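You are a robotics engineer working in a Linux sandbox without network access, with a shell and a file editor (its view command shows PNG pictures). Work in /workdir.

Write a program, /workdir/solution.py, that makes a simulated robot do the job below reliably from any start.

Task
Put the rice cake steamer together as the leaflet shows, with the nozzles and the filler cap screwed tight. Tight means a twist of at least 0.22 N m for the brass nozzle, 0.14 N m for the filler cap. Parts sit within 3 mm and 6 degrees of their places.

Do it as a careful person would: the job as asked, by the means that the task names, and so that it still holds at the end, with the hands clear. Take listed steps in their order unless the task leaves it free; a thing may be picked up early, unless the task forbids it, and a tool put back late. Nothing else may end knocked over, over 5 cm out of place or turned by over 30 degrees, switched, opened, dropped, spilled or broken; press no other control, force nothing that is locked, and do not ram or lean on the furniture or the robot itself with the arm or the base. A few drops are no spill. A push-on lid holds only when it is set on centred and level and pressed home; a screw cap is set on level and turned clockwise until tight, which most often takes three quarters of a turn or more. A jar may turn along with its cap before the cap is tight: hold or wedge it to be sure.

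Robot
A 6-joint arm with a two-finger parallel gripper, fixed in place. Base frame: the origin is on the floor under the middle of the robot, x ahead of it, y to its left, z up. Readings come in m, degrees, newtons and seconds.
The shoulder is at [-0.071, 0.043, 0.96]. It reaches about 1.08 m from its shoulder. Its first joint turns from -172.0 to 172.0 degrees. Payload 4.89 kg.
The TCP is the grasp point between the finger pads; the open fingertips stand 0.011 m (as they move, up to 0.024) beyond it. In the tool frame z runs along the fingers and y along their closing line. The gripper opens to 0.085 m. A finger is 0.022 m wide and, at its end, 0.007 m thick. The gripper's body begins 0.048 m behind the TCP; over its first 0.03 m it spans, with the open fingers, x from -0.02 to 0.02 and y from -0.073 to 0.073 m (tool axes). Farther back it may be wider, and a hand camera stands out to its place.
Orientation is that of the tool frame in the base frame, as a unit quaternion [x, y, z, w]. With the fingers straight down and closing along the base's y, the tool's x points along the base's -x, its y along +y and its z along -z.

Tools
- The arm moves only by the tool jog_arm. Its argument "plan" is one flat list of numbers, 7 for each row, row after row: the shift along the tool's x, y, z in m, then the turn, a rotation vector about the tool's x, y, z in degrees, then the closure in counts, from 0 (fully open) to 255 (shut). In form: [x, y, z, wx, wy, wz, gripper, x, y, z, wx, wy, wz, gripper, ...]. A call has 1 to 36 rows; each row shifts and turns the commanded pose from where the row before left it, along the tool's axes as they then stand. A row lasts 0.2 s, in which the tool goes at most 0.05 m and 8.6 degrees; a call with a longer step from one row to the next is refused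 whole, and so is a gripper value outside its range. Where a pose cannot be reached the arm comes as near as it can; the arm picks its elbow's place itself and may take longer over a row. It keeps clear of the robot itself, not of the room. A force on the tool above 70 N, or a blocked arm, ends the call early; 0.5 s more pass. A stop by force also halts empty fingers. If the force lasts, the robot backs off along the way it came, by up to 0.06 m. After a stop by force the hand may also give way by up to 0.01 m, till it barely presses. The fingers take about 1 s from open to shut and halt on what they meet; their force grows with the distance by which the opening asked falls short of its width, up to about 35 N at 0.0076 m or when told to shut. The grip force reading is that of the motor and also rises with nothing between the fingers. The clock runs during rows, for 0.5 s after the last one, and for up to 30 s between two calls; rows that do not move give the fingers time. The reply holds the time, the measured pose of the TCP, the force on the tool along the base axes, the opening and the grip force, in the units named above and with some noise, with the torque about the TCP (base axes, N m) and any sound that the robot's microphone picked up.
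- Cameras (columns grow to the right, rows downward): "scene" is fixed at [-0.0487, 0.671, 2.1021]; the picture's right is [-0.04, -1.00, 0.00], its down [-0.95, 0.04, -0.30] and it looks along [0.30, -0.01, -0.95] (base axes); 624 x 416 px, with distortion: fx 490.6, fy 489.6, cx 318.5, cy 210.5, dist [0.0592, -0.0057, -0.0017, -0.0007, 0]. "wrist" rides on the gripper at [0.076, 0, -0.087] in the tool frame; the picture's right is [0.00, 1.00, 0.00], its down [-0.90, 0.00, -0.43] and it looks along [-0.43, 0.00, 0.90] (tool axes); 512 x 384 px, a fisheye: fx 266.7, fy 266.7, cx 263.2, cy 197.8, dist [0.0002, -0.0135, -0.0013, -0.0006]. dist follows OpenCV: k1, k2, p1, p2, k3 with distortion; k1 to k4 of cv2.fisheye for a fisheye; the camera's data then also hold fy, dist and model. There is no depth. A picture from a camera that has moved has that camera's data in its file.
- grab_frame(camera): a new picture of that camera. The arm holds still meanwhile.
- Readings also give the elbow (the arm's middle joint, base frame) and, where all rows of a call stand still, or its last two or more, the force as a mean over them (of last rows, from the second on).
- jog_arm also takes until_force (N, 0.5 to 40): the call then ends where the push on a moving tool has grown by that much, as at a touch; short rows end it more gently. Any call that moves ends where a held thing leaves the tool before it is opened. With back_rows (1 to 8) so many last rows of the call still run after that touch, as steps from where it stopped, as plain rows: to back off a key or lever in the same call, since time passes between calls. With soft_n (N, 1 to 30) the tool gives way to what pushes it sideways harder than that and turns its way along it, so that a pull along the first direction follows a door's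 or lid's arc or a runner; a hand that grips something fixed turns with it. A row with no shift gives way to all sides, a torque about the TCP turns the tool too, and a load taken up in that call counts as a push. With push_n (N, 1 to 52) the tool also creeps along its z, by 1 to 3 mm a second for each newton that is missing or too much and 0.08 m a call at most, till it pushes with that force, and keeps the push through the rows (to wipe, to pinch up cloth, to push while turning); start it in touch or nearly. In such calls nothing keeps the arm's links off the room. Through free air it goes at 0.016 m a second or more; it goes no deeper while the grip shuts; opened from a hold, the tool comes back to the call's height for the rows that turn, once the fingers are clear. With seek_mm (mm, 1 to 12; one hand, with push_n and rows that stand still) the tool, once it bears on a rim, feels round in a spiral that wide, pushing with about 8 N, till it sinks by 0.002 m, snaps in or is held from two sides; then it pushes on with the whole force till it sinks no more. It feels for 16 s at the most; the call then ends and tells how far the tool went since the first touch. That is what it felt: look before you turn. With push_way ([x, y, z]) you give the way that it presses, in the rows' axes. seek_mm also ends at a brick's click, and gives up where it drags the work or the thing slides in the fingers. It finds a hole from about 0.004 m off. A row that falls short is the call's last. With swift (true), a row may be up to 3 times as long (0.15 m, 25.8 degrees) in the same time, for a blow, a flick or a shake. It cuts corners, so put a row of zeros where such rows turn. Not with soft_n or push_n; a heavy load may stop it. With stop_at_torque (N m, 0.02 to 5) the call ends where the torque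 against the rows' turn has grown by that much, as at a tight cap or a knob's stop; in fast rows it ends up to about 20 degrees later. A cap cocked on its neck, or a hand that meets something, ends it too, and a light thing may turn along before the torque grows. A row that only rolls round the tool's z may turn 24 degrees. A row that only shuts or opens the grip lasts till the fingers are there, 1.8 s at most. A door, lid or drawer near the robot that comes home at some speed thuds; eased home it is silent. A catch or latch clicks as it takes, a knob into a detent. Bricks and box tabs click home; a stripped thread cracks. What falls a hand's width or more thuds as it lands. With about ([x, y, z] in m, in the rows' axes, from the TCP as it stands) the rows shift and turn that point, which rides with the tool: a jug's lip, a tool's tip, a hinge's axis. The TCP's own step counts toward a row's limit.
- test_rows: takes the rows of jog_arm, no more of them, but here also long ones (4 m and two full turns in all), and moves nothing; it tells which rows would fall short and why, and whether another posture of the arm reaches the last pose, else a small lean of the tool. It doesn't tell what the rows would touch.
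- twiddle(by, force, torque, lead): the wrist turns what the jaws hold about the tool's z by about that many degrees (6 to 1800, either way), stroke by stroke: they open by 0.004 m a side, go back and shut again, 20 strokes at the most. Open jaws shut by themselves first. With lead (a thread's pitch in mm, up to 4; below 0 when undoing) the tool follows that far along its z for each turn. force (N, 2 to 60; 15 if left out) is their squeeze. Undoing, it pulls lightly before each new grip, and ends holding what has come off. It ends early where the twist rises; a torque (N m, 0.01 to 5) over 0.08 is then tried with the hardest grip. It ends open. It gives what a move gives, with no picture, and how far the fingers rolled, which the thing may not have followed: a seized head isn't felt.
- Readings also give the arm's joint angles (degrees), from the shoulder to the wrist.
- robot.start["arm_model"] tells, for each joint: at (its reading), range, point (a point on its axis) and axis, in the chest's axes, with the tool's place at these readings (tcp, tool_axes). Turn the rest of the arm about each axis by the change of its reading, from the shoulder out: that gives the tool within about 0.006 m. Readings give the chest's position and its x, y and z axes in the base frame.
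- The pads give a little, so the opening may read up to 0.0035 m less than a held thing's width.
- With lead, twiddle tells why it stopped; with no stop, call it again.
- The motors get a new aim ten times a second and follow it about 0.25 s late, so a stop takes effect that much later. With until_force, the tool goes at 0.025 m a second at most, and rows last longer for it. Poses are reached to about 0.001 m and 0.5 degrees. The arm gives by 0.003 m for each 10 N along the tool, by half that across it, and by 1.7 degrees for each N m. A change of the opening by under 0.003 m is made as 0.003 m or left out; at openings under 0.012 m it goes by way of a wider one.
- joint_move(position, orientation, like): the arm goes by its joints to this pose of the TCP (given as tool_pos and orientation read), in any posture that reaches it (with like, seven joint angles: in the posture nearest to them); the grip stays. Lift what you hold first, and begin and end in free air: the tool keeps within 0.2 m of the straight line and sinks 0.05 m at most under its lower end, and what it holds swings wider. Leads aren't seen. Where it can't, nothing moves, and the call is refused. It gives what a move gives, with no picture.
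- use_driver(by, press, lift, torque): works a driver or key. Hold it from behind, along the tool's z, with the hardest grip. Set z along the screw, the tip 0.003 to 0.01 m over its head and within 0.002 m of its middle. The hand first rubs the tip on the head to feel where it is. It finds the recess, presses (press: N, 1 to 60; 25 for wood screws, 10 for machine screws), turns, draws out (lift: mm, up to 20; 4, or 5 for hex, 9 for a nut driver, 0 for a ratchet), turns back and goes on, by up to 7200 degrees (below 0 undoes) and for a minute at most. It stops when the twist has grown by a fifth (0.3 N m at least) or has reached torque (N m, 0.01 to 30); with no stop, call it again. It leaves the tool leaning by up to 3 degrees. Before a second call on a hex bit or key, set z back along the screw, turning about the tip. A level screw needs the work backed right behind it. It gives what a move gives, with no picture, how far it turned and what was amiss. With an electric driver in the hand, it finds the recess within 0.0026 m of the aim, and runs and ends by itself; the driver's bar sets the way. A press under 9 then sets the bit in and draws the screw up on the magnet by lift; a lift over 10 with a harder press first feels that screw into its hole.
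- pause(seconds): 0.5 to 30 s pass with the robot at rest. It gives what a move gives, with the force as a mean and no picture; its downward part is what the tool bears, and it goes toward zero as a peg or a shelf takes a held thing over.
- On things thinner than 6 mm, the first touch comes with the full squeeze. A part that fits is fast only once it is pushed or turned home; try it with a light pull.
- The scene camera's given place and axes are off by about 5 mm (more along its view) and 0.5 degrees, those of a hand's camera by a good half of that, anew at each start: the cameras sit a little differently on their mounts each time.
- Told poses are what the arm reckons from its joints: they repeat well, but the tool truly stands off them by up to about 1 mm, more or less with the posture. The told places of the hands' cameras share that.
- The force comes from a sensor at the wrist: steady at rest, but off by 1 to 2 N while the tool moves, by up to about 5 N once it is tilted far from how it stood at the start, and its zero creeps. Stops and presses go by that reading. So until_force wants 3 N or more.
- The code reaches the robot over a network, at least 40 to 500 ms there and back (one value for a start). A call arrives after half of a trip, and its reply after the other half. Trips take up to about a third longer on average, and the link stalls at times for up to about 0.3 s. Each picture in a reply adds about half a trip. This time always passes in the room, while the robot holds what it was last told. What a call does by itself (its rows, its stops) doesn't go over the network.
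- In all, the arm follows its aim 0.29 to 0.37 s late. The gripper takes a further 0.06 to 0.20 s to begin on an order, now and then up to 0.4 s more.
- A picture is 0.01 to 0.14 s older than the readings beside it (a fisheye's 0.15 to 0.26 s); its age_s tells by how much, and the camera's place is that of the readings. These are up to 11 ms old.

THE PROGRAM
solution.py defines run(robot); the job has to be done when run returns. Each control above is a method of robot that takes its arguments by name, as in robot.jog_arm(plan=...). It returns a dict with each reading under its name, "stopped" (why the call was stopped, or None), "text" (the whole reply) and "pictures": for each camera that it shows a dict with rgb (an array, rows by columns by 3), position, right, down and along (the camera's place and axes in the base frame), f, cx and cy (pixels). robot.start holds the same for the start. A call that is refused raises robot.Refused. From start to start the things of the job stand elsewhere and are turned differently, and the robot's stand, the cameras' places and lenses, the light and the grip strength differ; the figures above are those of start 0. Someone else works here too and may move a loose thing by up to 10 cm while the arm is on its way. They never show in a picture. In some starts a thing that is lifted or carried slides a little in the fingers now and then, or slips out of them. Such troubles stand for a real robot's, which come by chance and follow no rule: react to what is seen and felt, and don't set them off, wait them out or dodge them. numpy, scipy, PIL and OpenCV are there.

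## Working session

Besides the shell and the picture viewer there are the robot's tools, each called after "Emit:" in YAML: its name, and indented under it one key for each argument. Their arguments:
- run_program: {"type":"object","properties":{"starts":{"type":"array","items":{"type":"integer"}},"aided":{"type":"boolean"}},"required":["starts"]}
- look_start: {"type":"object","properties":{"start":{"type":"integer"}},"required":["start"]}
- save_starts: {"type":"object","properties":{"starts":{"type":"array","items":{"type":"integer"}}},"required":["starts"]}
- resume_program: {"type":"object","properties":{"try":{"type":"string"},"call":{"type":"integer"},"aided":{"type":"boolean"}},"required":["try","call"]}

Start 0 reads:
time_s: 0.0
tool_pos: [0.0996, 0.5503, 1.0716]
orientation: [0.0, 1.0, 0.0, 0.0]
force: [0.0, 0.0, 0.0]
wrist_torque: [0.0, 0.0, 0.0]
opening: 0.0851
gripper_force: 0.0
joint angles: [71.8, 6.7, 0.0, 93.4, 100.0, 90.0, 71.8]
elbow: [0.0689, 0.049, 1.382]
chest position: [0.0001, -0.0001, 0.96]
chest axes: [[1.0, 0.0, 0.0], [0.0, 1.0, 0.0], [0.0, 0.0, 1.0]]
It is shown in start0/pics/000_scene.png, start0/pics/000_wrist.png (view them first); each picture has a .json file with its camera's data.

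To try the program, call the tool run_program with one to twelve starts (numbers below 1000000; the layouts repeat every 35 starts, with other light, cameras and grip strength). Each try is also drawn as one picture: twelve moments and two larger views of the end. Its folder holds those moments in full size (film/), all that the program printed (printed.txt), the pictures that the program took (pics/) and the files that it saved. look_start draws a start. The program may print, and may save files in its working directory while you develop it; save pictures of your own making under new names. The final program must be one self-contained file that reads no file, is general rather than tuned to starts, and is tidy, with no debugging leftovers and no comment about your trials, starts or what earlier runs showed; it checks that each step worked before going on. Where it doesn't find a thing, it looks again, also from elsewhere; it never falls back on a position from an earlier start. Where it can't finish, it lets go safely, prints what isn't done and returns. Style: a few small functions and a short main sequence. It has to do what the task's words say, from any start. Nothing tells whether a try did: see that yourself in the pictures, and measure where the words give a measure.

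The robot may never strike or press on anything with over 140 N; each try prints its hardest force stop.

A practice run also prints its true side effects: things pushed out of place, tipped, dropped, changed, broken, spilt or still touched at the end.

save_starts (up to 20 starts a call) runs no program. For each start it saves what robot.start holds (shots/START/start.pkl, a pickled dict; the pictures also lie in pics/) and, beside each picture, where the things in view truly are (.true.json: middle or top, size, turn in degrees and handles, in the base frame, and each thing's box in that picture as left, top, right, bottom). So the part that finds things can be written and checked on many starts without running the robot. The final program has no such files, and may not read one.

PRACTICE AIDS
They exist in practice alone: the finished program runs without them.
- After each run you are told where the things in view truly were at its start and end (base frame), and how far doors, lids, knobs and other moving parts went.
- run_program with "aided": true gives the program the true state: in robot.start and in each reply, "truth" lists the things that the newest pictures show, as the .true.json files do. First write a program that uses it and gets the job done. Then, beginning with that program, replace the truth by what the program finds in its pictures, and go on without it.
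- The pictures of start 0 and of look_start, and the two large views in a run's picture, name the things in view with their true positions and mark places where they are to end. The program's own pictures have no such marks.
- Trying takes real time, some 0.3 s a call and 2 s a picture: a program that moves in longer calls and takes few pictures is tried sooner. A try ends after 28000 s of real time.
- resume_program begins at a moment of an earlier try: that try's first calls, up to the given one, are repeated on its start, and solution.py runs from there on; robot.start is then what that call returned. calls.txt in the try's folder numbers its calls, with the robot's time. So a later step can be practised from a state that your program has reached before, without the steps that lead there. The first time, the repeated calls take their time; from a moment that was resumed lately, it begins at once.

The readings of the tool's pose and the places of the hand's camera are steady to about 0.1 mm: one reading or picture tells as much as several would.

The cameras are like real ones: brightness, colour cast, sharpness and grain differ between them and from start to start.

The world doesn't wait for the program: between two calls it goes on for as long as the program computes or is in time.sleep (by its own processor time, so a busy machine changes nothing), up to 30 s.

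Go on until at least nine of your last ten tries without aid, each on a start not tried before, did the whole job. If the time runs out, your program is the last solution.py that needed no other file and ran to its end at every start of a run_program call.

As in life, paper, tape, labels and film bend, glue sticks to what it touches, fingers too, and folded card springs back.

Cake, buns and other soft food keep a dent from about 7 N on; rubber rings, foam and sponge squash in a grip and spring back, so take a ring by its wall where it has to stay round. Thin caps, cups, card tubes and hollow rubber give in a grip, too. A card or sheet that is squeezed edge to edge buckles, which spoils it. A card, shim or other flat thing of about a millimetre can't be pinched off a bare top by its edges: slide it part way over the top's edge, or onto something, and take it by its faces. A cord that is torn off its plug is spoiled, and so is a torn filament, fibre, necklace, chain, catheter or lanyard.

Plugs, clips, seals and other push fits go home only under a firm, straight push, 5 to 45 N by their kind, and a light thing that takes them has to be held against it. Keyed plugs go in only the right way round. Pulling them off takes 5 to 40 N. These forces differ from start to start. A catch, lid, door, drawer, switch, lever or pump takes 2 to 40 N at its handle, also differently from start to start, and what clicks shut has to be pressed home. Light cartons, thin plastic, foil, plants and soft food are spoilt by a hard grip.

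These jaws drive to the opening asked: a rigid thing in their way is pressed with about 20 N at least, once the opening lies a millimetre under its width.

```bash
cd /workdir; ls -laR . | head -100; cat start0/pics/*.json; nproc; free -g; python3 -c "import cv2,scipy,numpy,sys;print(cv2.__version__,scipy.__version__,numpy.__version__,sys.version)"
```

```text
.:
total 16
drwxr-xr-x  4 agent agent 4096 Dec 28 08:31 .
drwxr-xr-x 22 root  root  4096 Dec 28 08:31 ..
drwxr-xr-x  2 agent agent 4096 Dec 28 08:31 pics
drwxr-xr-x  3 agent agent 4096 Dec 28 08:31 start0

./pics:
total 8
drwxr-xr-x 2 agent agent 4096 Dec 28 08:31 .
drwxr-xr-x 4 agent agent 4096 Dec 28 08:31 ..

./start0:
total 12
drwxr-xr-x 3 agent agent 4096 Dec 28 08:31 .
drwxr-xr-x 4 agent agent 4096 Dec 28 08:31 ..
drwxr-xr-x 2 agent agent 4096 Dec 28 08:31 pics

./start0/pics:
total 728
drwxr-xr-x 2 agent agent   4096 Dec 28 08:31 .
drwxr-xr-x 3 agent agent   4096 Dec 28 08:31 ..
-rw-r--r-- 1 agent agent    278 Jan  1  1970 000_scene.json
-rw-r--r-- 1 agent agent 408792 Jan  1  1970 000_scene.png
-rw-r--r-- 1 agent agent    272 Jan  1  1970 000_wrist.json
-rw-r--r-- 1 agent agent 319283 Jan  1  1970 000_wrist.png
{"position": [-0.0487, 0.671, 2.1021], "right": [-0.0386, -0.9993, 0.0], "down": [-0.9543, 0.0369, -0.2966], "along": [0.2964, -0.0115, -0.955], "f": 490.6, "cx": 318.5, "cy": 210.5, "fy": 489.6, "dist": [0.0592, -0.0057, -0.0017, -0.0007, 0], "model": "radial", "age_s": 0.028}{"position": [0.0239, 0.5508, 1.1582], "right": [-0.0002, 1.0, -0.0006], "down": [0.903, 0.0004, 0.4297], "along": [0.4297, -0.0004, -0.903], "f": 266.7, "cx": 263.2, "cy": 197.8, "fy": 266.7, "dist": [0.0002, -0.0135, -0.0013, -0.0006], "model": "fisheye", "age_s": 0.25}2
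               total        used        free      shared  buff/cache   available
Mem:               3           0           3           0           0           3
Swap:              0           0           0
4.12.0 1.16.1 2.3.5 3.13.15 (main, Aug  5 2026, 12:25:43) [GCC 15.3.0]
```

View /workdir/start0/pics/000_scene.png

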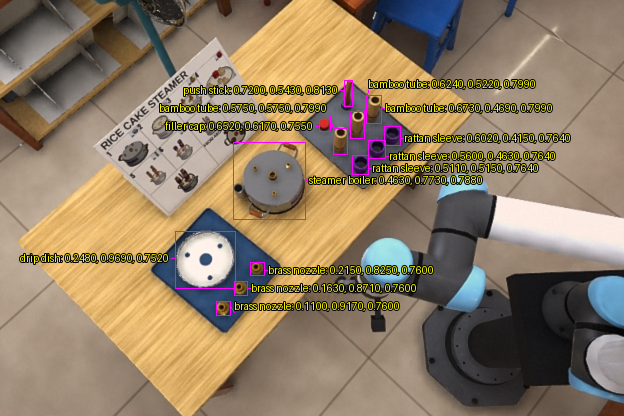

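View /workdir/start0/pics/000_wrist.png

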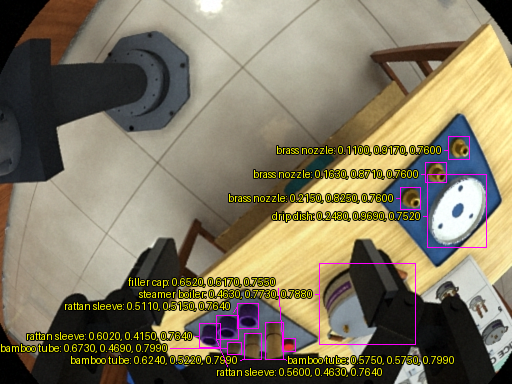

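Emit:
save_starts:
  starts: [0,1,2,3,4,5,6,7,8,9,10,11,12,13,14,15,16,17,18,19]

```text
shots/0: start.pkl, pics/000_scene.true.json, pics/000_wrist.true.json
shots/1: start.pkl, pics/000_scene.true.json, pics/000_wrist.true.json
shots/2: start.pkl, pics/000_scene.true.json, pics/000_wrist.true.json
shots/3: start.pkl, pics/000_scene.true.json, pics/000_wrist.true.json
shots/4: start.pkl, pics/000_scene.true.json, pics/000_wrist.true.json
shots/5: start.pkl, pics/000_scene.true.json, pics/000_wrist.true.json
shots/6: start.pkl, pics/000_scene.true.json, pics/000_wrist.true.json
shots/7: start.pkl, pics/000_scene.true.json, pics/000_wrist.true.json
shots/8: start.pkl, pics/000_scene.true.json, pics/000_wrist.true.json
shots/9: start.pkl, pics/000_scene.true.json, pics/000_wrist.true.json
shots/10: start.pkl, pics/000_scene.true.json, pics/000_wrist.true.json
shots/11: start.pkl, pics/000_scene.true.json, pics/000_wrist.true.json
shots/12: start.pkl, pics/000_scene.true.json, pics/000_wrist.true.json
shots/13: start.pkl, pics/000_scene.true.json, pics/000_wrist.true.json
shots/14: start.pkl, pics/000_scene.true.json, pics/000_wrist.true.json
shots/15: start.pkl, pics/000_scene.true.json, pics/000_wrist.true.json
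shots/16: start.pkl, pics/000_scene.true.json, pics/000_wrist.true.json
shots/17: start.pkl, pics/000_scene.true.json, pics/000_wrist.true.json
shots/18: start.pkl, pics/000_scene.true.json, pics/000_wrist.true.json
shots/19: start.pkl, pics/000_scene.true.json, pics/000_wrist.true.json
```

Emit:
look_start:
  start: 1

```text
time_s: 0.0
tool_pos: [0.4199, 0.3067, 1.09]
orientation: [0.0, 1.0, -0.001, -0.001]
force: [0.0, 0.0, 0.0]
wrist_torque: [0.0, 0.0, 0.0]
opening: 0.0853
gripper_force: 0.1
joint angles: [24.0, -4.7, 0.0, 102.2, 97.5, 90.0, 24.0]
elbow: [0.0261, -0.0081, 1.3838]
chest position: [0.0002, 0.0001, 0.9601]
chest axes: [[1.0, 0.0, 0.0], [0.0, 1.0, 0.0], [0.0, 0.0, 1.0]]
pictures: runs/002_start1/pics/000_scene.png, runs/002_start1/pics/000_wrist.png
```

```bash
cd /workdir; cat shots/0/pics/000_scene.true.json; echo; python3 -c "
import pickle
d=pickle.load(open('shots/0/start.pkl','rb'))
for k,v in d.items():
    if k=='pictures':
        for c,p in v.items(): print(c,{a:(b if a!='rgb' else b.shape) for a,b in p.items()})
    else: print(k,v)
"; ls -R shots/0 runs
```

```text
{"time_s": 0.0, "things": [{"name": "steamer boiler", "centre": [0.463, 0.773, 0.788], "size": [0.241, 0.181, 0.096], "yaw": -26.0, "tilt": 0, "foot_top_z": [0.74, 0.836], "box": [233, 142, 305, 219]}, {"name": "drip dish", "centre": [0.248, 0.969, 0.752], "size": [0.161, 0.161, 0.016], "yaw": -16.0, "tilt": 0, "foot_top_z": [0.744, 0.76], "box": [175, 231, 235, 288]}, {"name": "bamboo tube", "centre": [0.575, 0.575, 0.799], "size": [0.04, 0.04, 0.11], "yaw": -47.0, "tilt": 0, "foot_top_z": [0.744, 0.854], "box": [333, 128, 347, 154]}, {"name": "rattan sleeve", "centre": [0.511, 0.515, 0.764], "size": [0.044, 0.044, 0.04], "yaw": -47.0, "tilt": 0, "foot_top_z": [0.744, 0.784],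 "box": [352, 155, 368, 174]}, {"name": "bamboo tube", "centre": [0.624, 0.522, 0.799], "size": [0.04, 0.04, 0.11], "yaw": -7.0, "tilt": 0, "foot_top_z": [0.744, 0.854], "box": [350, 111, 364, 138]}, {"name": "rattan sleeve", "centre": [0.56, 0.463, 0.764], "size": [0.044, 0.044, 0.04], "yaw": -47.0, "tilt": 0, "foot_top_z": [0.744, 0.784], "box": [368, 140, 385, 158]}, {"name": "bamboo tube", "centre": [0.673, 0.469, 0.799], "size": [0.04, 0.04, 0.11], "yaw": 33.0, "tilt": 0, "foot_top_z": [0.744, 0.854], "box": [366, 95, 381, 123]}, {"name": "rattan sleeve", "centre": [0.602, 0.415, 0.764], "size": [0.044, 0.044, 0.04], "yaw": 51.0, "tilt": 0, "foot_top_z": [0.744, 0.784], "box": [384, 126, 400, 145]}, {"name": "push stick", "centre": [0.72, 0.543, 0.813], "size": [0.02, 0.02, 0.138], "yaw": -47.0, "tilt": 0, "foot_top_z": [0.744, 0.882], "box": [344, 80, 352, 106]}, {"name": "brass nozzle", "centre": [0.11, 0.917, 0.76], "size": [0.036, 0.036, 0.032], "yaw": -41.0, "tilt": 0, "foot_top_z": [0.744, 0.776], "box": [216, 301, 230, 315]}, {"name": "brass nozzle", "centre": [0.163, 0.871, 0.76], "size": [0.036, 0.036, 0.032], "yaw": -41.0, "tilt": 0, "foot_top_z": [0.744, 0.776], "box": [234, 281, 247, 295]}, {"name": "brass nozzle", "centre": [0.215, 0.825, 0.76], "size": [0.036, 0.036, 0.032], "yaw": -41.0, "tilt": 0, "foot_top_z": [0.744, 0.776], "box": [250, 262, 264, 275]}, {"name": "filler cap", "centre": [0.652, 0.617, 0.755], "size": [0.032, 0.032, 0.022], "yaw": -47.0, "tilt": 0, "foot_top_z": [0.744, 0.766], "box": [319, 119, 330, 131]}]}
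stopped None
text time_s: 0.0
tool_pos: [0.0996, 0.5503, 1.0716]
orientation: [0.0, 1.0, 0.0, 0.0]
force: [0.0, 0.0, 0.0]
wrist_torque: [0.0, 0.0, 0.0]
opening: 0.0851
gripper_force: 0.0
joint angles: [71.8, 6.7, 0.0, 93.4, 100.0, 90.0, 71.8]
elbow: [0.0689, 0.049, 1.382]
chest position: [0.0001, -0.0001, 0.96]
chest axes: [[1.0, 0.0, 0.0], [0.0, 1.0, 0.0], [0.0, 0.0, 1.0]]
time_s 0.0
tool_pos [0.0996, 0.5503, 1.0716]
orientation [0.0, 1.0, 0.0, 0.0]
force [0.0, 0.0, 0.0]
wrist_torque [0.0, 0.0, 0.0]
opening 0.0851
gripper_force 0.0
joint angles [71.8, 6.7, 0.0, 93.4, 100.0, 90.0, 71.8]
elbow [0.0689, 0.049, 1.382]
chest position [0.0001, -0.0001, 0.96]
chest axes [[1.0, 0.0, 0.0], [0.0, 1.0, 0.0], [0.0, 0.0, 1.0]]
scene {'position': array([-0.0487,  0.671 ,  2.1021]), 'right': array([-0.0386, -0.9993,  0.    ]), 'down': array([-0.9543,  0.0369, -0.2966]), 'along': array([ 0.2964, -0.0115, -0.955 ]), 'f': 490.6, 'cx': 318.5, 'cy': 210.5, 'fy': 489.6, 'dist': array([ 0.0592, -0.0057, -0.0017, -0.0007,  0.    ]), 'model': 'radial', 'age_s': 0.028, 'rgb': (416, 624, 3)}
wrist {'position': array([0.0239, 0.5508, 1.1582]), 'right': array([-2.e-04,  1.e+00, -6.e-04]), 'down': array([9.030e-01, 4.000e-04, 4.297e-01]), 'along': array([ 4.297e-01, -4.000e-04, -9.030e-01]), 'f': 266.7, 'cx': 263.2, 'cy': 197.8, 'fy': 266.7, 'dist': array([ 0.0002, -0.0135, -0.0013, -0.0006]), 'model': 'fisheye', 'age_s': 0.25, 'rgb': (384, 512, 3)}
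arm_model {'at': [71.81, 6.66, 0.0, 93.39, 100.04, 89.99, 71.78], 'range': [[-170.0, 170.0], [-95.0, 112.0], [0.0, 0.0], [2.0, 164.0], [-66.0, 273.0], [-170.0, 170.0], [-175.0, 175.0]], 'point': [[0.06, 0.0, 0.0], [-0.0711, 0.0431, 0.0], [-0.0711, 0.0431, 0.0], [0.0687, 0.049, 0.4221], [0.1892, 0.4157, 0.3538], [0.0686, 0.4553, 0.3538], [0.0998, 0.5503, 0.2538]], 'axis': [[0.0, 0.0, 1.0], [-0.95, 0.3122, 0.0], [0.0, 0.0, 0.0], [-0.95, 0.3122, 0.0], [0.95, -0.3122, 0.0], [-0.3122, -0.95, 0.0001], [-0.0003, 0.0, -1.0]], 'slides': [False, False, False, False, False, False, False], 'tcp': [0.0997, 0.5503, 0.1117], 'tool_axes': [[-1.0, -0.0004, 0.0003], [-0.0004, 1.0, 0.0], [-0.0003, 0.0, -1.0]]}
runs:
002_start1

runs/002_start1:
pics

runs/002_start1/pics:
000_scene.json
000_scene.png
000_wrist.json
000_wrist.png

shots/0:
pics
start.pkl

shots/0/pics:
000_scene.json
000_scene.png
000_scene.true.json
000_wrist.json
000_wrist.png
000_wrist.true.json
```

View /workdir/runs/002_start1/pics/000_scene.png

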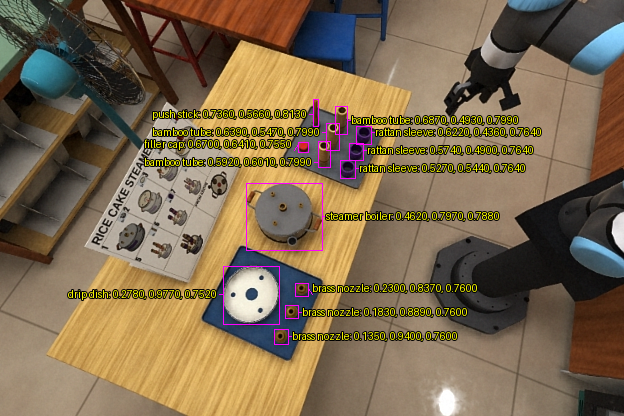

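```bash
cd /workdir; mkdir -p dev; cat > dev/montage.py <<'E'
import pickle, numpy as np, cv2, json, sys
ims=[]
for s in range(20):
    d=pickle.load(open(f'shots/{s}/start.pkl','rb'))
    im=d['pictures']['scene']['rgb'][:,:,::-1].copy()
    cv2.putText(im,str(s),(5,25),0,0.9,(0,255,255),2)
    ims.append(im)
    t=json.load(open(f'shots/{s}/pics/000_scene.true.json'))
    p=d['pictures']['scene']
    print(s,d['tool_pos'],d['joint angles'],p['position'],p['f'],im.shape,d['pictures']['wrist']['f'])
    for x in t['things']: print('    ',x['name'],x['centre'],x['size'],x['yaw'])  if s<4 or x['name'] in('steamer boiler','drip dish') else None
    print('    n=',len(t['things']))
for k in range(0,20,6):
    g=[cv2.resize(i,(624,416)) for i in ims[k:k+6]]
    while len(g)<6: g.append(np.zeros_like(g[0]))
    cv2.imwrite(f'dev/m{k//6}.png',np.vstack([np.hstack(g[:3]),np.hstack(g[3:])]))
E
python3 dev/montage.py
```

```text
0 [0.0996, 0.5503, 1.0716] [71.8, 6.7, 0.0, 93.4, 100.0, 90.0, 71.8] [-0.0487  0.671   2.1021] 490.6 (416, 624, 3) 266.7
     steamer boiler [0.463, 0.773, 0.788] [0.241, 0.181, 0.096] -26.0
     drip dish [0.248, 0.969, 0.752] [0.161, 0.161, 0.016] -16.0
     bamboo tube [0.575, 0.575, 0.799] [0.04, 0.04, 0.11] -47.0
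     rattan sleeve [0.511, 0.515, 0.764] [0.044, 0.044, 0.04] -47.0
     bamboo tube [0.624, 0.522, 0.799] [0.04, 0.04, 0.11] -7.0
     rattan sleeve [0.56, 0.463, 0.764] [0.044, 0.044, 0.04] -47.0
     bamboo tube [0.673, 0.469, 0.799] [0.04, 0.04, 0.11] 33.0
     rattan sleeve [0.602, 0.415, 0.764] [0.044, 0.044, 0.04] 51.0
     push stick [0.72, 0.543, 0.813] [0.02, 0.02, 0.138] -47.0
     brass nozzle [0.11, 0.917, 0.76] [0.036, 0.036, 0.032] -41.0
     brass nozzle [0.163, 0.871, 0.76] [0.036, 0.036, 0.032] -41.0
     brass nozzle [0.215, 0.825, 0.76] [0.036, 0.036, 0.032] -41.0
     filler cap [0.652, 0.617, 0.755] [0.032, 0.032, 0.022] -47.0
    n= 13
1 [0.4199, 0.3067, 1.09] [24.0, -4.7, 0.0, 102.2, 97.5, 90.0, 24.0] [0.0831 0.8474 1.7596] 339.2 (416, 624, 3) 266.7
     steamer boiler [0.462, 0.797, 0.788] [0.241, 0.181, 0.096] 42.0
     drip dish [0.278, 0.977, 0.752] [0.161, 0.161, 0.016] -22.0
     bamboo tube [0.592, 0.601, 0.799] [0.04, 0.04, 0.11] -48.0
     rattan sleeve [0.527, 0.544, 0.764] [0.044, 0.044, 0.04] -48.0
     bamboo tube [0.639, 0.547, 0.799] [0.04, 0.04, 0.11] -8.0
     rattan sleeve [0.574, 0.49, 0.764] [0.044, 0.044, 0.04] -48.0
     bamboo tube [0.687, 0.493, 0.799] [0.04, 0.04, 0.11] 32.0
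     rattan sleeve [0.622, 0.436, 0.764] [0.044, 0.044, 0.04] -48.0
     push stick [0.736, 0.566, 0.813] [0.02, 0.02, 0.138] -48.0
     brass nozzle [0.135, 0.94, 0.76] [0.036, 0.036, 0.032] -47.0
     brass nozzle [0.183, 0.889, 0.76] [0.036, 0.036, 0.032] -47.0
     brass nozzle [0.23, 0.837, 0.76] [0.036, 0.036, 0.032] -47.0
     filler cap [0.67, 0.641, 0.755] [0.032, 0.032, 0.022] -48.0
    n= 13
2 [0.3347, 0.3131, 1.0572] [30.0, -12.2, 0.0, 113.4, 101.2, 90.0, 30.0] [0.2587 0.3916 1.7944] 352.2 (416, 624, 3) 266.7
     steamer boiler [0.565, 0.578, 0.788] [0.241, 0.181, 0.096] 36.0
     drip dish [0.344, 0.805, 0.752] [0.161, 0.161, 0.016] -6.0
     bamboo tube [0.695, 0.409, 0.799] [0.04, 0.04, 0.11] -48.0
     rattan sleeve [0.631, 0.35, 0.764] [0.044, 0.044, 0.04] -48.0
     bamboo tube [0.744, 0.355, 0.799] [0.04, 0.04, 0.11] -8.0
     rattan sleeve [0.659, 0.279, 0.764] [0.044, 0.044, 0.04] 172.0
     bamboo tube [0.805, 0.31, 0.799] [0.04, 0.04, 0.11] -88.0
     rattan sleeve [0.728, 0.244, 0.764] [0.044, 0.044, 0.04] -48.0
     push stick [0.84, 0.376, 0.813] [0.02, 0.02, 0.138] -48.0
     brass nozzle [0.217, 0.729, 0.76] [0.036, 0.036, 0.032] -31.0
     brass nozzle [0.258, 0.676, 0.76] [0.036, 0.036, 0.032] 71.0
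     brass nozzle [0.337, 0.658, 0.76] [0.036, 0.036, 0.032] -31.0
     filler cap [0.773, 0.45, 0.755] [0.032, 0.032, 0.022] -48.0
    n= 13
3 [0.3704, 0.4696, 1.0635] [42.7, 8.3, 0.0, 92.7, 101.1, 89.9, 42.6] [0.2383 0.245  2.1284] 553.0 (416, 624, 3) 266.7
     steamer boiler [0.402, 0.714, 0.788] [0.241, 0.181, 0.096] -89.0
     drip dish [0.205, 0.926, 0.752] [0.161, 0.161, 0.016] -20.0
     bamboo tube [0.539, 0.543, 0.799] [0.04, 0.04, 0.11] -45.0
     rattan sleeve [0.478, 0.481, 0.764] [0.044, 0.044, 0.04] -45.0
     bamboo tube [0.59, 0.492, 0.799] [0.04, 0.04, 0.11] -5.0
     rattan sleeve [0.529, 0.43, 0.764] [0.044, 0.044, 0.04] -45.0
     bamboo tube [0.624, 0.425, 0.799] [0.04, 0.04, 0.11] 106.0
     rattan sleeve [0.553, 0.36, 0.764] [0.044, 0.044, 0.04] -45.0
     push stick [0.686, 0.516, 0.813] [0.02, 0.02, 0.138] -45.0
     brass nozzle [0.063, 0.884, 0.76] [0.036, 0.036, 0.032] -45.0
     brass nozzle [0.113, 0.834, 0.76] [0.036, 0.036, 0.032] -45.0
     brass nozzle [0.162, 0.785, 0.76] [0.036, 0.036, 0.032] -45.0
     filler cap [0.615, 0.587, 0.755] [0.032, 0.032, 0.022] -45.0
     bamboo tube tray [0.587, 0.488, 0.752] [0.24, 0.28, 0.024] -45.0
    n= 14
4 [0.1383, 0.5878, 1.0983] [69.3, 11.8, 0.0, 83.5, 95.4, 90.0, 69.3] [0.3444 0.3118 1.7915] 459.2 (416, 624, 3) 266.7
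     steamer boiler [0.505, 0.639, 0.788] [0.241, 0.181, 0.096] -117.0
     drip dish [0.349, 0.851, 0.752] [0.161, 0.161, 0.016] -21.0
    n= 13
5 [0.0962, 0.5096, 1.0134] [70.8, 3.1, 0.0, 106.1, 109.2, 90.1, 70.8] [0.41   0.5132 1.8329] 468.7 (416, 624, 3) 266.7
     steamer boiler [0.578, 0.672, 0.788] [0.241, 0.181, 0.096] -35.0
     drip dish [0.387, 0.89, 0.752] [0.161, 0.161, 0.016] -21.0
    n= 13
6 [0.0706, 0.4679, 1.0869] [72.1, -5.4, 0.0, 103.3, 97.9, 90.0, 72.1] [0.4018 0.385  1.7995] 379.2 (416, 624, 3) 266.7
     steamer boiler [0.508, 0.68, 0.788] [0.241, 0.181, 0.096] 75.0
     drip dish [0.324, 0.911, 0.752] [0.161, 0.161, 0.016] -16.0
    n= 13
7 [0.3215, 0.385, 1.0191] [39.1, -3.6, 0.0, 111.8, 108.3, 90.0, 38.9] [0.3857 0.4323 1.8066] 416.7 (416, 624, 3) 266.7
     steamer boiler [0.648, 0.637, 0.788] [0.241, 0.181, 0.096] -151.0
     drip dish [0.422, 0.841, 0.752] [0.161, 0.161, 0.016] -22.0
    n= 13
8 [0.3806, 0.3876, 1.0551] [34.9, 0.4, 0.0, 102.6, 102.9, 90.0, 34.9] [-0.561   0.6746  1.7439] 553.0 (416, 624, 3) 266.7
     steamer boiler [0.448, 0.614, 0.788] [0.241, 0.181, 0.096] -37.0
     drip dish [0.24, 0.82, 0.752] [0.161, 0.161, 0.016] -20.0
    n= 14
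9 [0.606, 0.1401, 1.0612] [0.7, 8.5, 0.0, 92.8, 101.3, 90.0, 0.7] [0.182  0.4066 1.8601] 427.1 (416, 624, 3) 266.7
     steamer boiler [0.452, 0.707, 0.788] [0.241, 0.181, 0.096] 75.0
     drip dish [0.25, 0.944, 0.752] [0.161, 0.161, 0.016] -8.0
    n= 13
10 [0.2606, 0.466, 1.0218] [51.4, 2.2, 0.0, 105.8, 108.0, 90.1, 51.1] [0.315  0.4103 1.7898] 507.6 (416, 624, 3) 266.7
     steamer boiler [0.533, 0.689, 0.788] [0.241, 0.181, 0.096] -39.0
     drip dish [0.36, 0.955, 0.752] [0.161, 0.161, 0.016] -13.0
    n= 13
11 [0.3121, 0.3556, 1.0589] [36.8, -9.4, 0.0, 111.0, 101.6, 90.0, 36.8] [0.1345 0.4818 1.8001] 346.0 (416, 624, 3) 266.7
     steamer boiler [0.535, 0.639, 0.788] [0.241, 0.181, 0.096] -125.0
     drip dish [0.32, 0.8, 0.752] [0.161, 0.161, 0.016] -30.0
    n= 13
12 [0.3493, 0.3948, 1.0517] [37.9, -1.4, 0.0, 104.8, 103.4, 90.0, 37.8] [0.2338 0.5602 1.7845] 344.9 (416, 624, 3) 266.7
     steamer boiler [0.551, 0.674, 0.788] [0.241, 0.181, 0.096] 27.0
     drip dish [0.394, 0.902, 0.752] [0.161, 0.161, 0.016] -20.0
    n= 13
13 [0.1086, 0.4712, 1.0655] [67.7, -4.1, 0.0, 105.3, 101.2, 90.0, 67.7] [0.2581 0.5111 1.7936] 389.3 (416, 624, 3) 266.7
     steamer boiler [0.502, 0.677, 0.788] [0.241, 0.181, 0.096] -120.0
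     drip dish [0.338, 0.903, 0.752] [0.161, 0.161, 0.016] -21.0
    n= 13
14 [0.5124, 0.3653, 1.1125] [25.6, 10.1, 0.0, 83.4, 93.5, 90.0, 25.6] [0.0513 0.4794 1.76  ] 368.2 (416, 624, 3) 266.7
     steamer boiler [0.426, 0.666, 0.788] [0.241, 0.181, 0.096] 114.0
     drip dish [0.24, 0.891, 0.752] [0.161, 0.161, 0.016] -20.0
    n= 14
15 [0.4135, 0.2151, 1.1114] [12.4, -13.7, 0.0, 106.6, 93.0, 90.0, 12.4] [0.1522 0.5977 1.8265] 314.4 (416, 624, 3) 266.7
     steamer boiler [0.426, 0.686, 0.788] [0.241, 0.181, 0.096] -163.0
     drip dish [0.243, 0.904, 0.752] [0.161, 0.161, 0.016] -18.0
    n= 13
16 [0.4254, 0.2234, 1.0156] [13.2, -8.9, 0.0, 117.0, 108.1, 90.0, 13.2] [0.2409 0.6683 1.7959] 313.3 (416, 624, 3) 266.7
     steamer boiler [0.565, 0.752, 0.788] [0.241, 0.181, 0.096] 123.0
     drip dish [0.346, 0.926, 0.752] [0.161, 0.161, 0.016] -20.0
    n= 13
17 [0.2095, 0.6083, 1.0494] [63.9, 17.4, 0.0, 83.5, 100.8, 90.1, 63.9] [0.3637 0.4925 1.8361] 333.5 (416, 624, 3) 266.7
     steamer boiler [0.495, 0.769, 0.788] [0.241, 0.181, 0.096] -39.0
     drip dish [0.268, 0.939, 0.752] [0.161, 0.161, 0.016] -16.0
    n= 14
18 [0.0844, 0.5751, 1.0368] [74.1, 10.9, 0.0, 93.6, 104.6, 90.0, 74.2] [0.4402 0.1814 1.7508] 386.6 (416, 624, 3) 266.7
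     steamer boiler [0.451, 0.59, 0.788] [0.241, 0.181, 0.096] 39.0
     drip dish [0.291, 0.793, 0.752] [0.161, 0.161, 0.016] -18.0
    n= 14
19 [0.0169, 0.6186, 1.0304] [81.5, 17.1, 0.0, 86.7, 103.8, 90.0, 81.5] [0.1438 0.649  1.8203] 338.1 (416, 624, 3) 266.7
     steamer boiler [0.464, 0.659, 0.788] [0.241, 0.181, 0.096] 65.0
     drip dish [0.228, 0.901, 0.752] [0.161, 0.161, 0.016] 7.0
    n= 14
```

View /workdir/dev/m0.png

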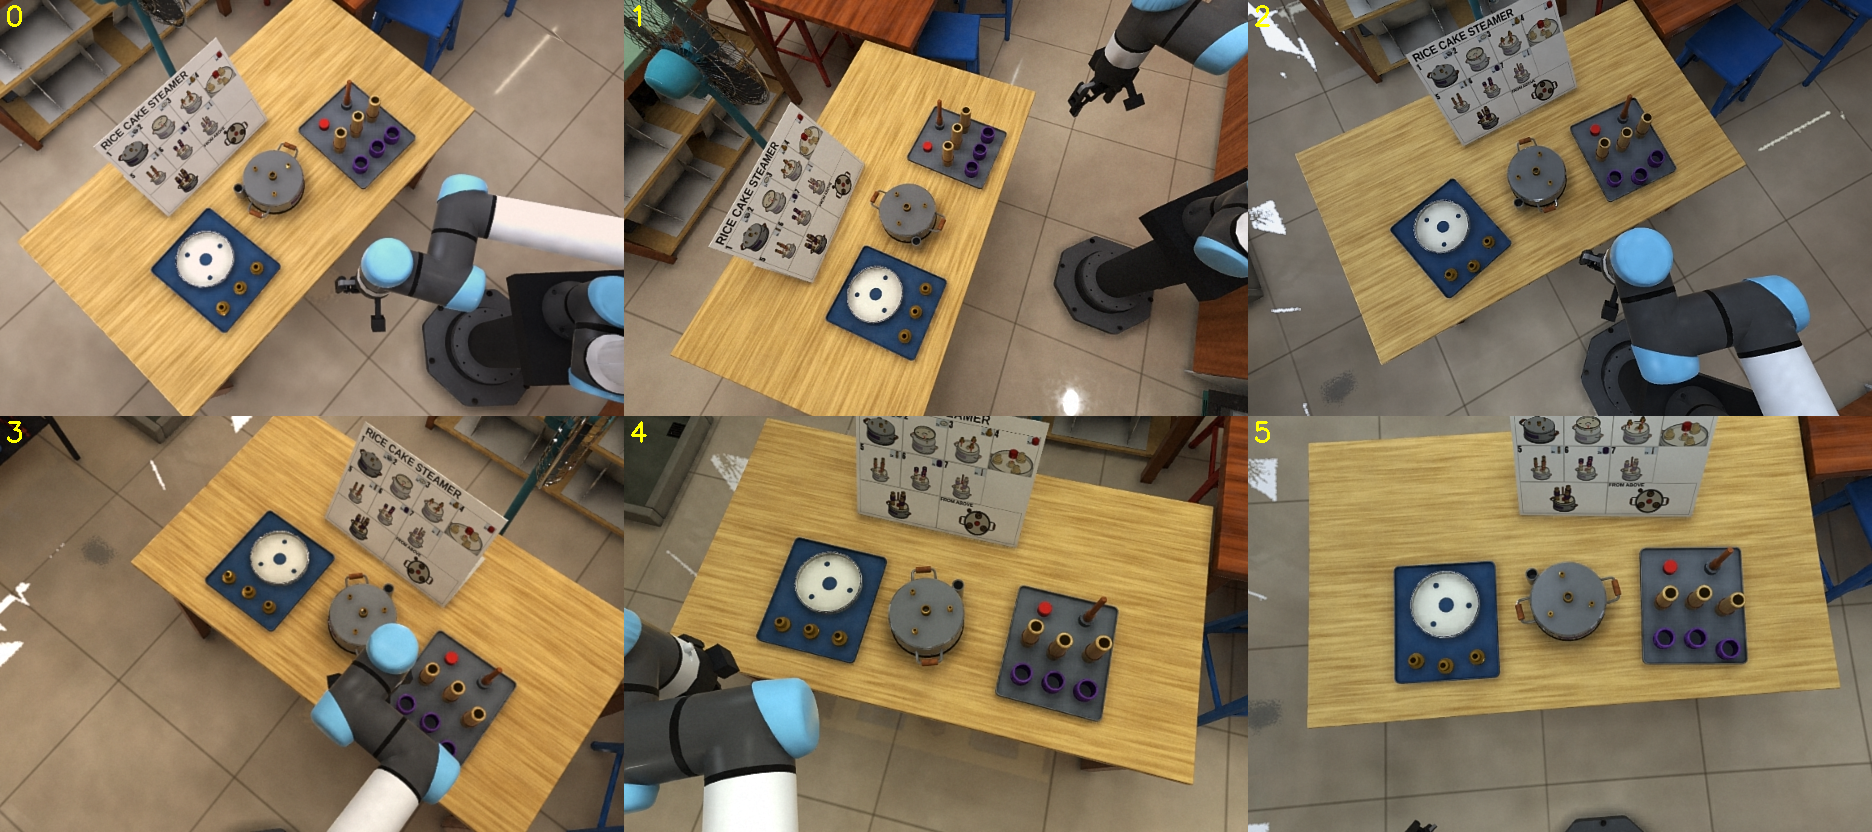

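View /workdir/dev/m1.png

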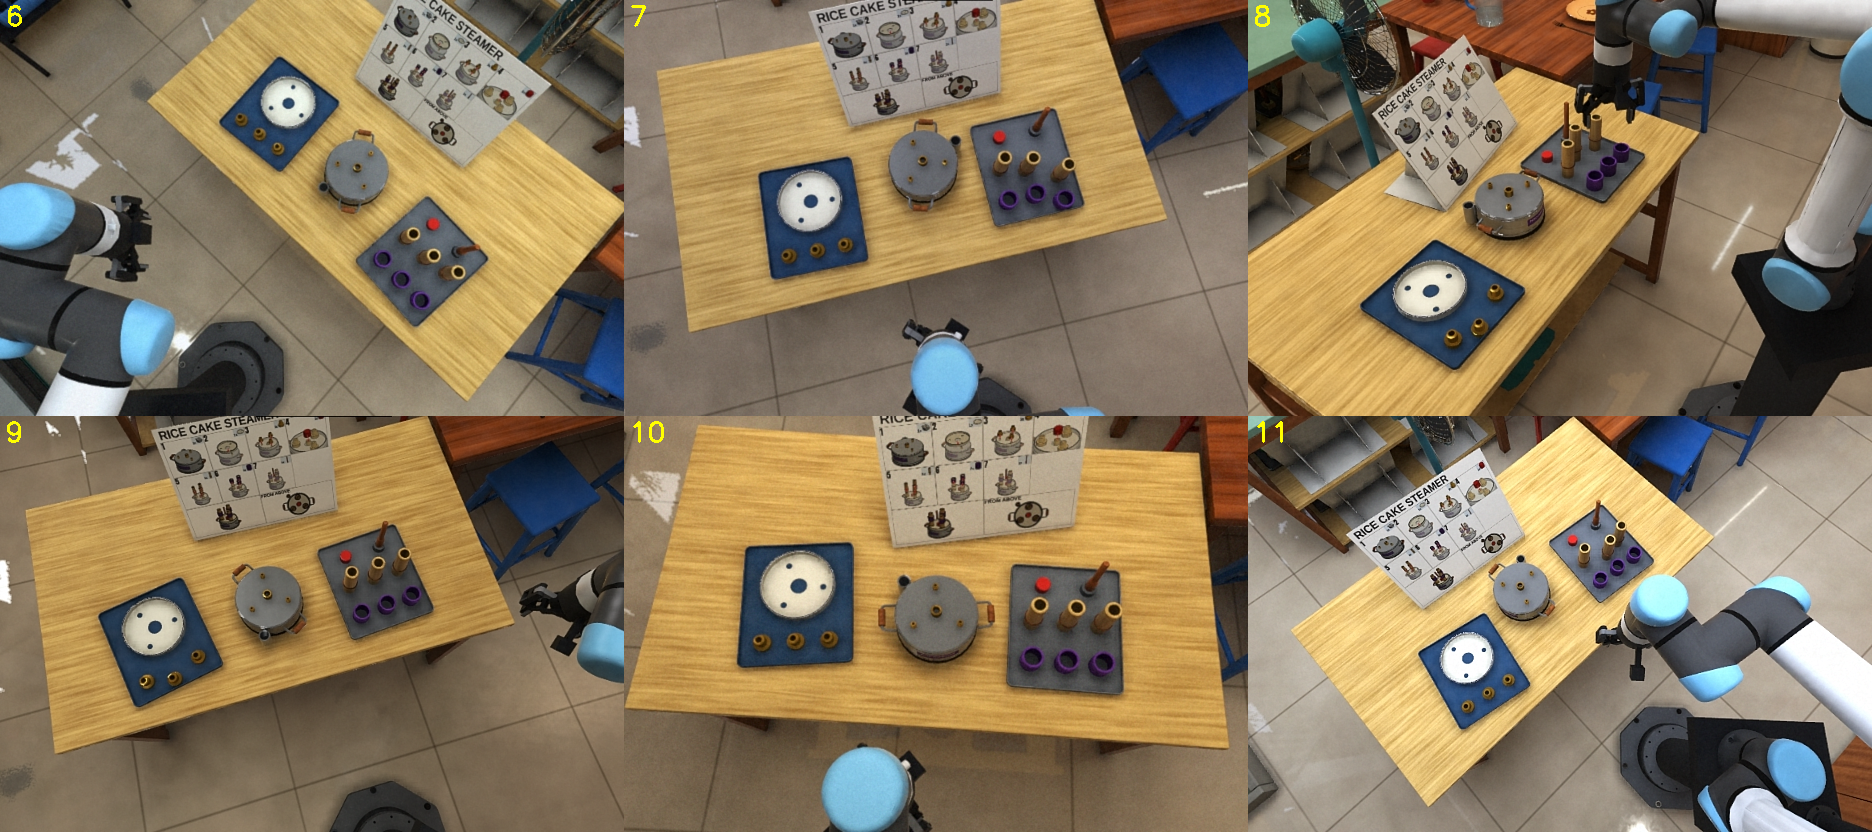

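View /workdir/dev/m2.png

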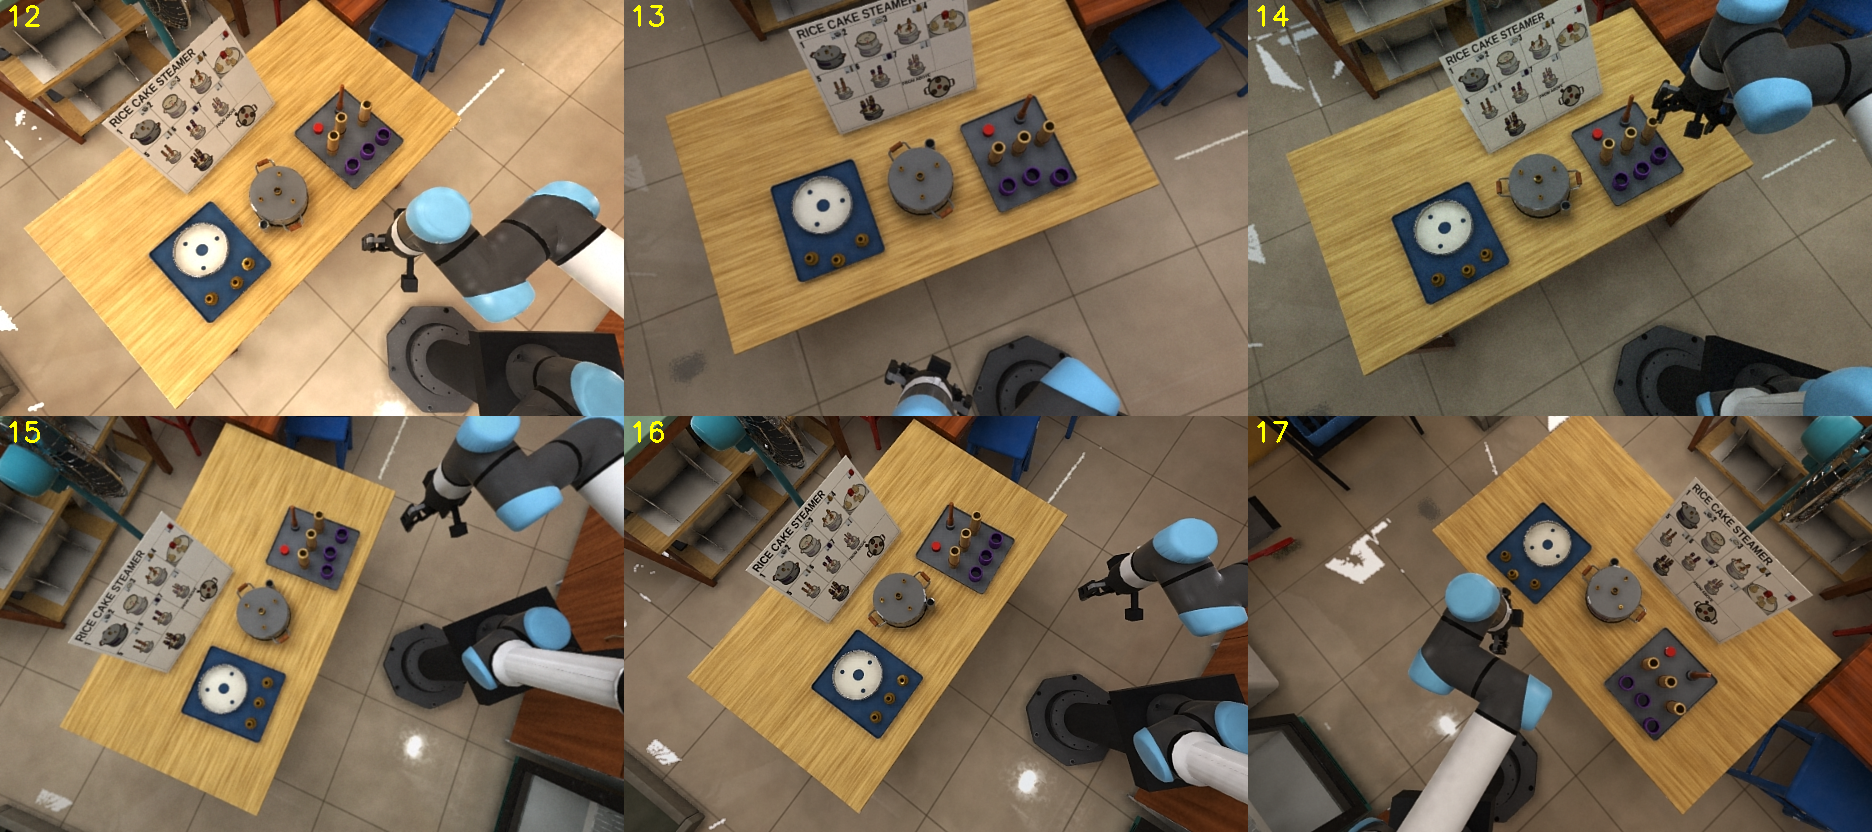

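```bash
cd /workdir; cat > dev/lib0.py <<'E'
import numpy as np, cv2
from scipy.spatial.transform import Rotation as Rot

def cam_axes(c): return np.array([c['right'],c['down'],c['along']],float)
def Kmat(c): return np.array([[c['f'],0,c['cx']],[0,c.get('fy',c['f']),c['cy']],[0,0,1.]])
def rays(c,px):
    px=np.asarray(px,float).reshape(-1,1,2)
    if c.get('model')=='fisheye': n=cv2.fisheye.undistortPoints(px,Kmat(c),np.array(c['dist'],float))
    else: n=cv2.undistortPoints(px,Kmat(c),np.array(c['dist'],float))
    n=np.c_[n.reshape(-1,2),np.ones(len(n))]
    d=n@cam_axes(c)
    return d/np.linalg.norm(d,axis=1,keepdims=True)
def back(c,px,z):
    d=rays(c,px);p=np.array(c['position'],float)
    return p+d*((z-p[2])/d[:,2])[:,None]
def proj(c,P):
    P=np.asarray(P,float); sh=P.shape[:-1]
    q=(P.reshape(-1,3)-np.array(c['position']))@cam_axes(c).T
    k=c['dist']
    if c.get('model')=='fisheye':
        r=np.hypot(q[:,0],q[:,1]); t=np.arctan2(r,q[:,2]); t2=t*t
        s=t*(1+t2*(k[0]+t2*(k[1]+t2*(k[2]+t2*k[3]))))/np.maximum(r,1e-9)
        x,y=q[:,0]*s,q[:,1]*s
    else:
        a,b=q[:,0]/q[:,2],q[:,1]/q[:,2]; r2=a*a+b*b; g=1+r2*(k[0]+r2*(k[1]+r2*k[4]))
        x=a*g+2*k[2]*a*b+k[3]*(r2+2*a*a); y=b*g+k[2]*(r2+2*b*b)+2*k[3]*a*b
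    return np.stack([c['f']*x+c['cx'],c.get('fy',c['f'])*y+c['cy']],-1).reshape(*sh,2)
E
python3 - <<'E'
import sys;sys.path.insert(0,'dev')
from lib0 import *
import pickle
d=pickle.load(open('shots/0/start.pkl','rb'));c=d['pictures']['scene']
b=back(c,[(168,216),(267,118)],0.74);print(b,np.linalg.norm(b[0]-b[1]))
for z in (0.95,0.98,1.0,1.02,1.05):
    t=back(c,[(93,146),(217,37)],z);print(z,t,np.linalg.norm(t[0]-t[1]))
E
```

```text
[[0.37393531 1.08832085 0.74      ]
 [0.67845142 0.80135899 0.74      ]] 0.41842223611702795
0.95 [[0.5012562  1.21975106 0.95      ]
 [0.81559579 0.91457883 0.95      ]] 0.4381089660637042
0.98 [[0.48693567 1.20546191 0.98      ]
 [0.79309004 0.90823618 0.98      ]] 0.42670086869202556
1.0 [[0.47738865 1.19593581 1.        ]
 [0.7780862  0.90400775 1.        ]] 0.41909547044423967
1.02 [[0.46784162 1.18640971 1.02      ]
 [0.76308237 0.89977932 1.02      ]] 0.4114900721964539
1.05 [[0.45352109 1.17212056 1.05      ]
 [0.74057662 0.89343667 1.05      ]] 0.40008197482477503
```

```bash
cd /workdir; cat > dev/head0.py <<'E'
import numpy as np, cv2, json
from scipy.spatial.transform import Rotation as Rot

def down(yaw_deg, tilt=0.0):
    """camera looks toward heading yaw"""
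    return (Rot.from_euler('z',yaw_deg,degrees=True)*Rot.from_euler('y',-tilt,degrees=True)*Rot.from_quat([0,1,0,0])).as_matrix()

class Arm:
    def __init__(s,robot):
        s.r=robot; s.last=robot.start; s.grip=0
    @property
    def p(s): return np.array(s.last['tool_pos'],float)
    @property
    def R(s): return Rot.from_quat(s.last['orientation']).as_matrix()
    def rows(s,p,R,step=0.04,turn=8):
        p0,R0=s.p,s.R
        rv=Rot.from_matrix(R0.T@R).as_rotvec()
        n=int(max(1,np.ceil(np.linalg.norm(p-p0)/step),np.ceil(np.degrees(np.linalg.norm(rv))/turn)))
        out=[]
        for i in range(n):
            Ri=R0@Rot.from_rotvec(rv*i/n).as_matrix()
            out.append([*(Ri.T@(p-p0)/n),*np.degrees(rv/n),s.grip])
        return out
    def jog(s,rows,**k):
        for i in range(0,len(rows),36):
            s.last=s.r.jog_arm(plan=[float(v) for r in rows[i:i+36] for v in r],**k)
        return s.last
    def go(s,p,R,**k):
        p=np.array(p,float)
        s.jog(s.rows(p,R),**k)
        print('go',np.round(p,4),'err',np.round((s.p-p)*1000,1),np.round(np.degrees(Rot.from_matrix(s.R@R.T).as_rotvec()),2),s.last['stopped'],s.last['joint angles'],list(s.last.get('pictures',{})))
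    def look(s,cam='wrist'):
        s.last=s.r.grab_frame(camera=cam)
        return s.last['pictures'][cam]
CAM=np.array([0.076,0,-0.087])
E
cat dev/head0.py > solution.py; cat >> solution.py <<'E'
def run(robot):
    a=Arm(robot)
    b0=np.array([0.374,1.088,0.74]);b1=np.array([0.678,0.801,0.74]);t0=np.array([0.477,1.196,1.0])
    u=b1-b0;v=t0-b0
    n=np.cross(u,v);n/=np.linalg.norm(n)
    print(n)
    a.go([0.3,0.65,1.15],down(46.7))
    print(a.last['text'])
    R=down(46.7,25)
    for uu,vv,dd in [(0.5,0.55,0.26),(0.15,0.75,0.16),(0.4,0.75,0.16),(0.62,0.75,0.16),(0.85,0.75,0.16),(0.7,0.5,0.16),(0.4,0.5,0.16),(0.15,0.5,0.16),(0.25,0.36,0.17),(0.75,0.36,0.17)]:
        c=b0+u*uu+v*vv+n*dd
        a.go(c-R@CAM,R)
        a.look()
    print(a.last['text'])
    R=down(46.7,0)
    a.go([0.45,0.75,1.1],R)
    for tgt in [(0.463,0.773,0.83),(0.248,0.969,0.75),(0.163,0.871,0.76),(0.3,0.8,0.9),(0.624,0.522,0.84),(0.56,0.463,0.78),(0.68,0.58,0.82)]:
        c=np.array(tgt)+[-0.05,-0.05,0.22]
        a.go(c-R@CAM,R)
        a.look()
E
```

```text
(no output)
```

Emit:
run_program:
  starts: [0]
  aided: true

```text
start 0: the program crashed; ended at 5 s after 3 calls; force stops 0; side effects: none; picture: runs/003_start0/film.png
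truly, at the start (base frame, m): steamer boiler middle [0.463, 0.773, 0.788], turned -26.0 degrees; drip dish middle [0.248, 0.969, 0.752], turned -16.0 degrees; bamboo tube middle [0.575, 0.575, 0.799], turned -47.0 degrees; rattan sleeve middle [0.511, 0.515, 0.764], turned -47.0 degrees; bamboo tube middle [0.624, 0.522, 0.799], turned -7.0 degrees; rattan sleeve middle [0.56, 0.463, 0.764], turned -47.0 degrees; bamboo tube middle [0.673, 0.469, 0.799], turned 33.0 degrees; rattan sleeve middle [0.602, 0.415, 0.764], turned 51.0 degrees; push stick middle [0.72, 0.543, 0.813], turned -47.0 degrees; brass nozzle middle [0.11, 0.917, 0.76], turned -41.0 degrees; brass nozzle middle [0.163, 0.871, 0.76], turned -41.0 degrees; brass nozzle middle [0.215, 0.825, 0.76], turned -41.0 degrees; filler cap middle [0.652, 0.617, 0.755], turned -47.0 degrees
truly, at the end (base frame, m): steamer boiler middle [0.463, 0.773, 0.788], turned -26.0 degrees; drip dish middle [0.248, 0.969, 0.752], turned -16.0 degrees; bamboo tube middle [0.575, 0.575, 0.799], turned -47.0 degrees; rattan sleeve middle [0.511, 0.515, 0.764], turned -47.0 degrees; bamboo tube middle [0.624, 0.522, 0.799], turned -7.0 degrees; bamboo tube middle [0.673, 0.469, 0.799], turned 33.0 degrees; rattan sleeve middle [0.602, 0.415, 0.764], turned 51.0 degrees; push stick middle [0.72, 0.543, 0.813], turned -47.0 degrees; brass nozzle middle [0.11, 0.917, 0.76], turned -41.0 degrees; brass nozzle middle [0.163, 0.871, 0.76], turned -41.0 degrees; brass nozzle middle [0.215, 0.825, 0.76], turned -41.0 degrees; filler cap middle [0.652, 0.617, 0.755], turned -47.0 degrees; leaflet middle [0.597, 1.004, 0.873], turned -44.0 degrees; drip dish tray middle [0.222, 0.939, 0.747], turned -41.0 degrees
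[-0.59537408 -0.63064014  0.49781795]
go [0.3  0.65 1.15] err [ 0.5 -0.4  0.1] [-0.05  0.11  0.07] None [58.5, 26.8, 0.0, 55.5, 82.2, 90.0, 11.7] []
time_s: 1.9
tool_pos: [0.3005, 0.6496, 1.1501]
orientation: [-0.397, 0.918, 0.0, -0.001]
force: [-0.4, -0.4, 0.3]
wrist_torque: [0.06, -0.05, -0.02]
opening: 0.0851
gripper_force: 0.1
joint angles: [58.5, 26.8, 0.0, 55.5, 82.2, 90.0, 11.7]
elbow: [0.1541, 0.1672, 1.339]
joints allow a turn about the tool's z of: [160.0, -180.0]
chest position: [0.0001, -0.0001, 0.96]
chest axes: [[1.0, -0.0001, 0.0], [0.0001, 1.0, 0.0], [0.0, 0.0, 1.0]]
go [0.5003 0.9168 0.9657] err [-23.1 -32.3  21.3] [-1.91  1.82  0.01] None [57.9, 73.4, 0.0, 3.0, 98.3, 94.2, 10.4] []
Traceback (most recent call last):
  File "solution.py", line 47, in run
    a.go(c-R@CAM,R)
    ~~~~^^^^^^^^^^^
  File "solution.py", line 30, in go
    s.jog(s.rows(p,R),**k)
          ~~~~~~^^^^^
  File "solution.py", line 16, in rows
    p0,R0=s.p,s.R
          ^^^
  File "solution.py", line 12, in p
    def p(s): return np.array(s.last['tool_pos'],float)
                              ~~~~~~^^^^^^^^^^^^
KeyError: 'tool_pos'
```

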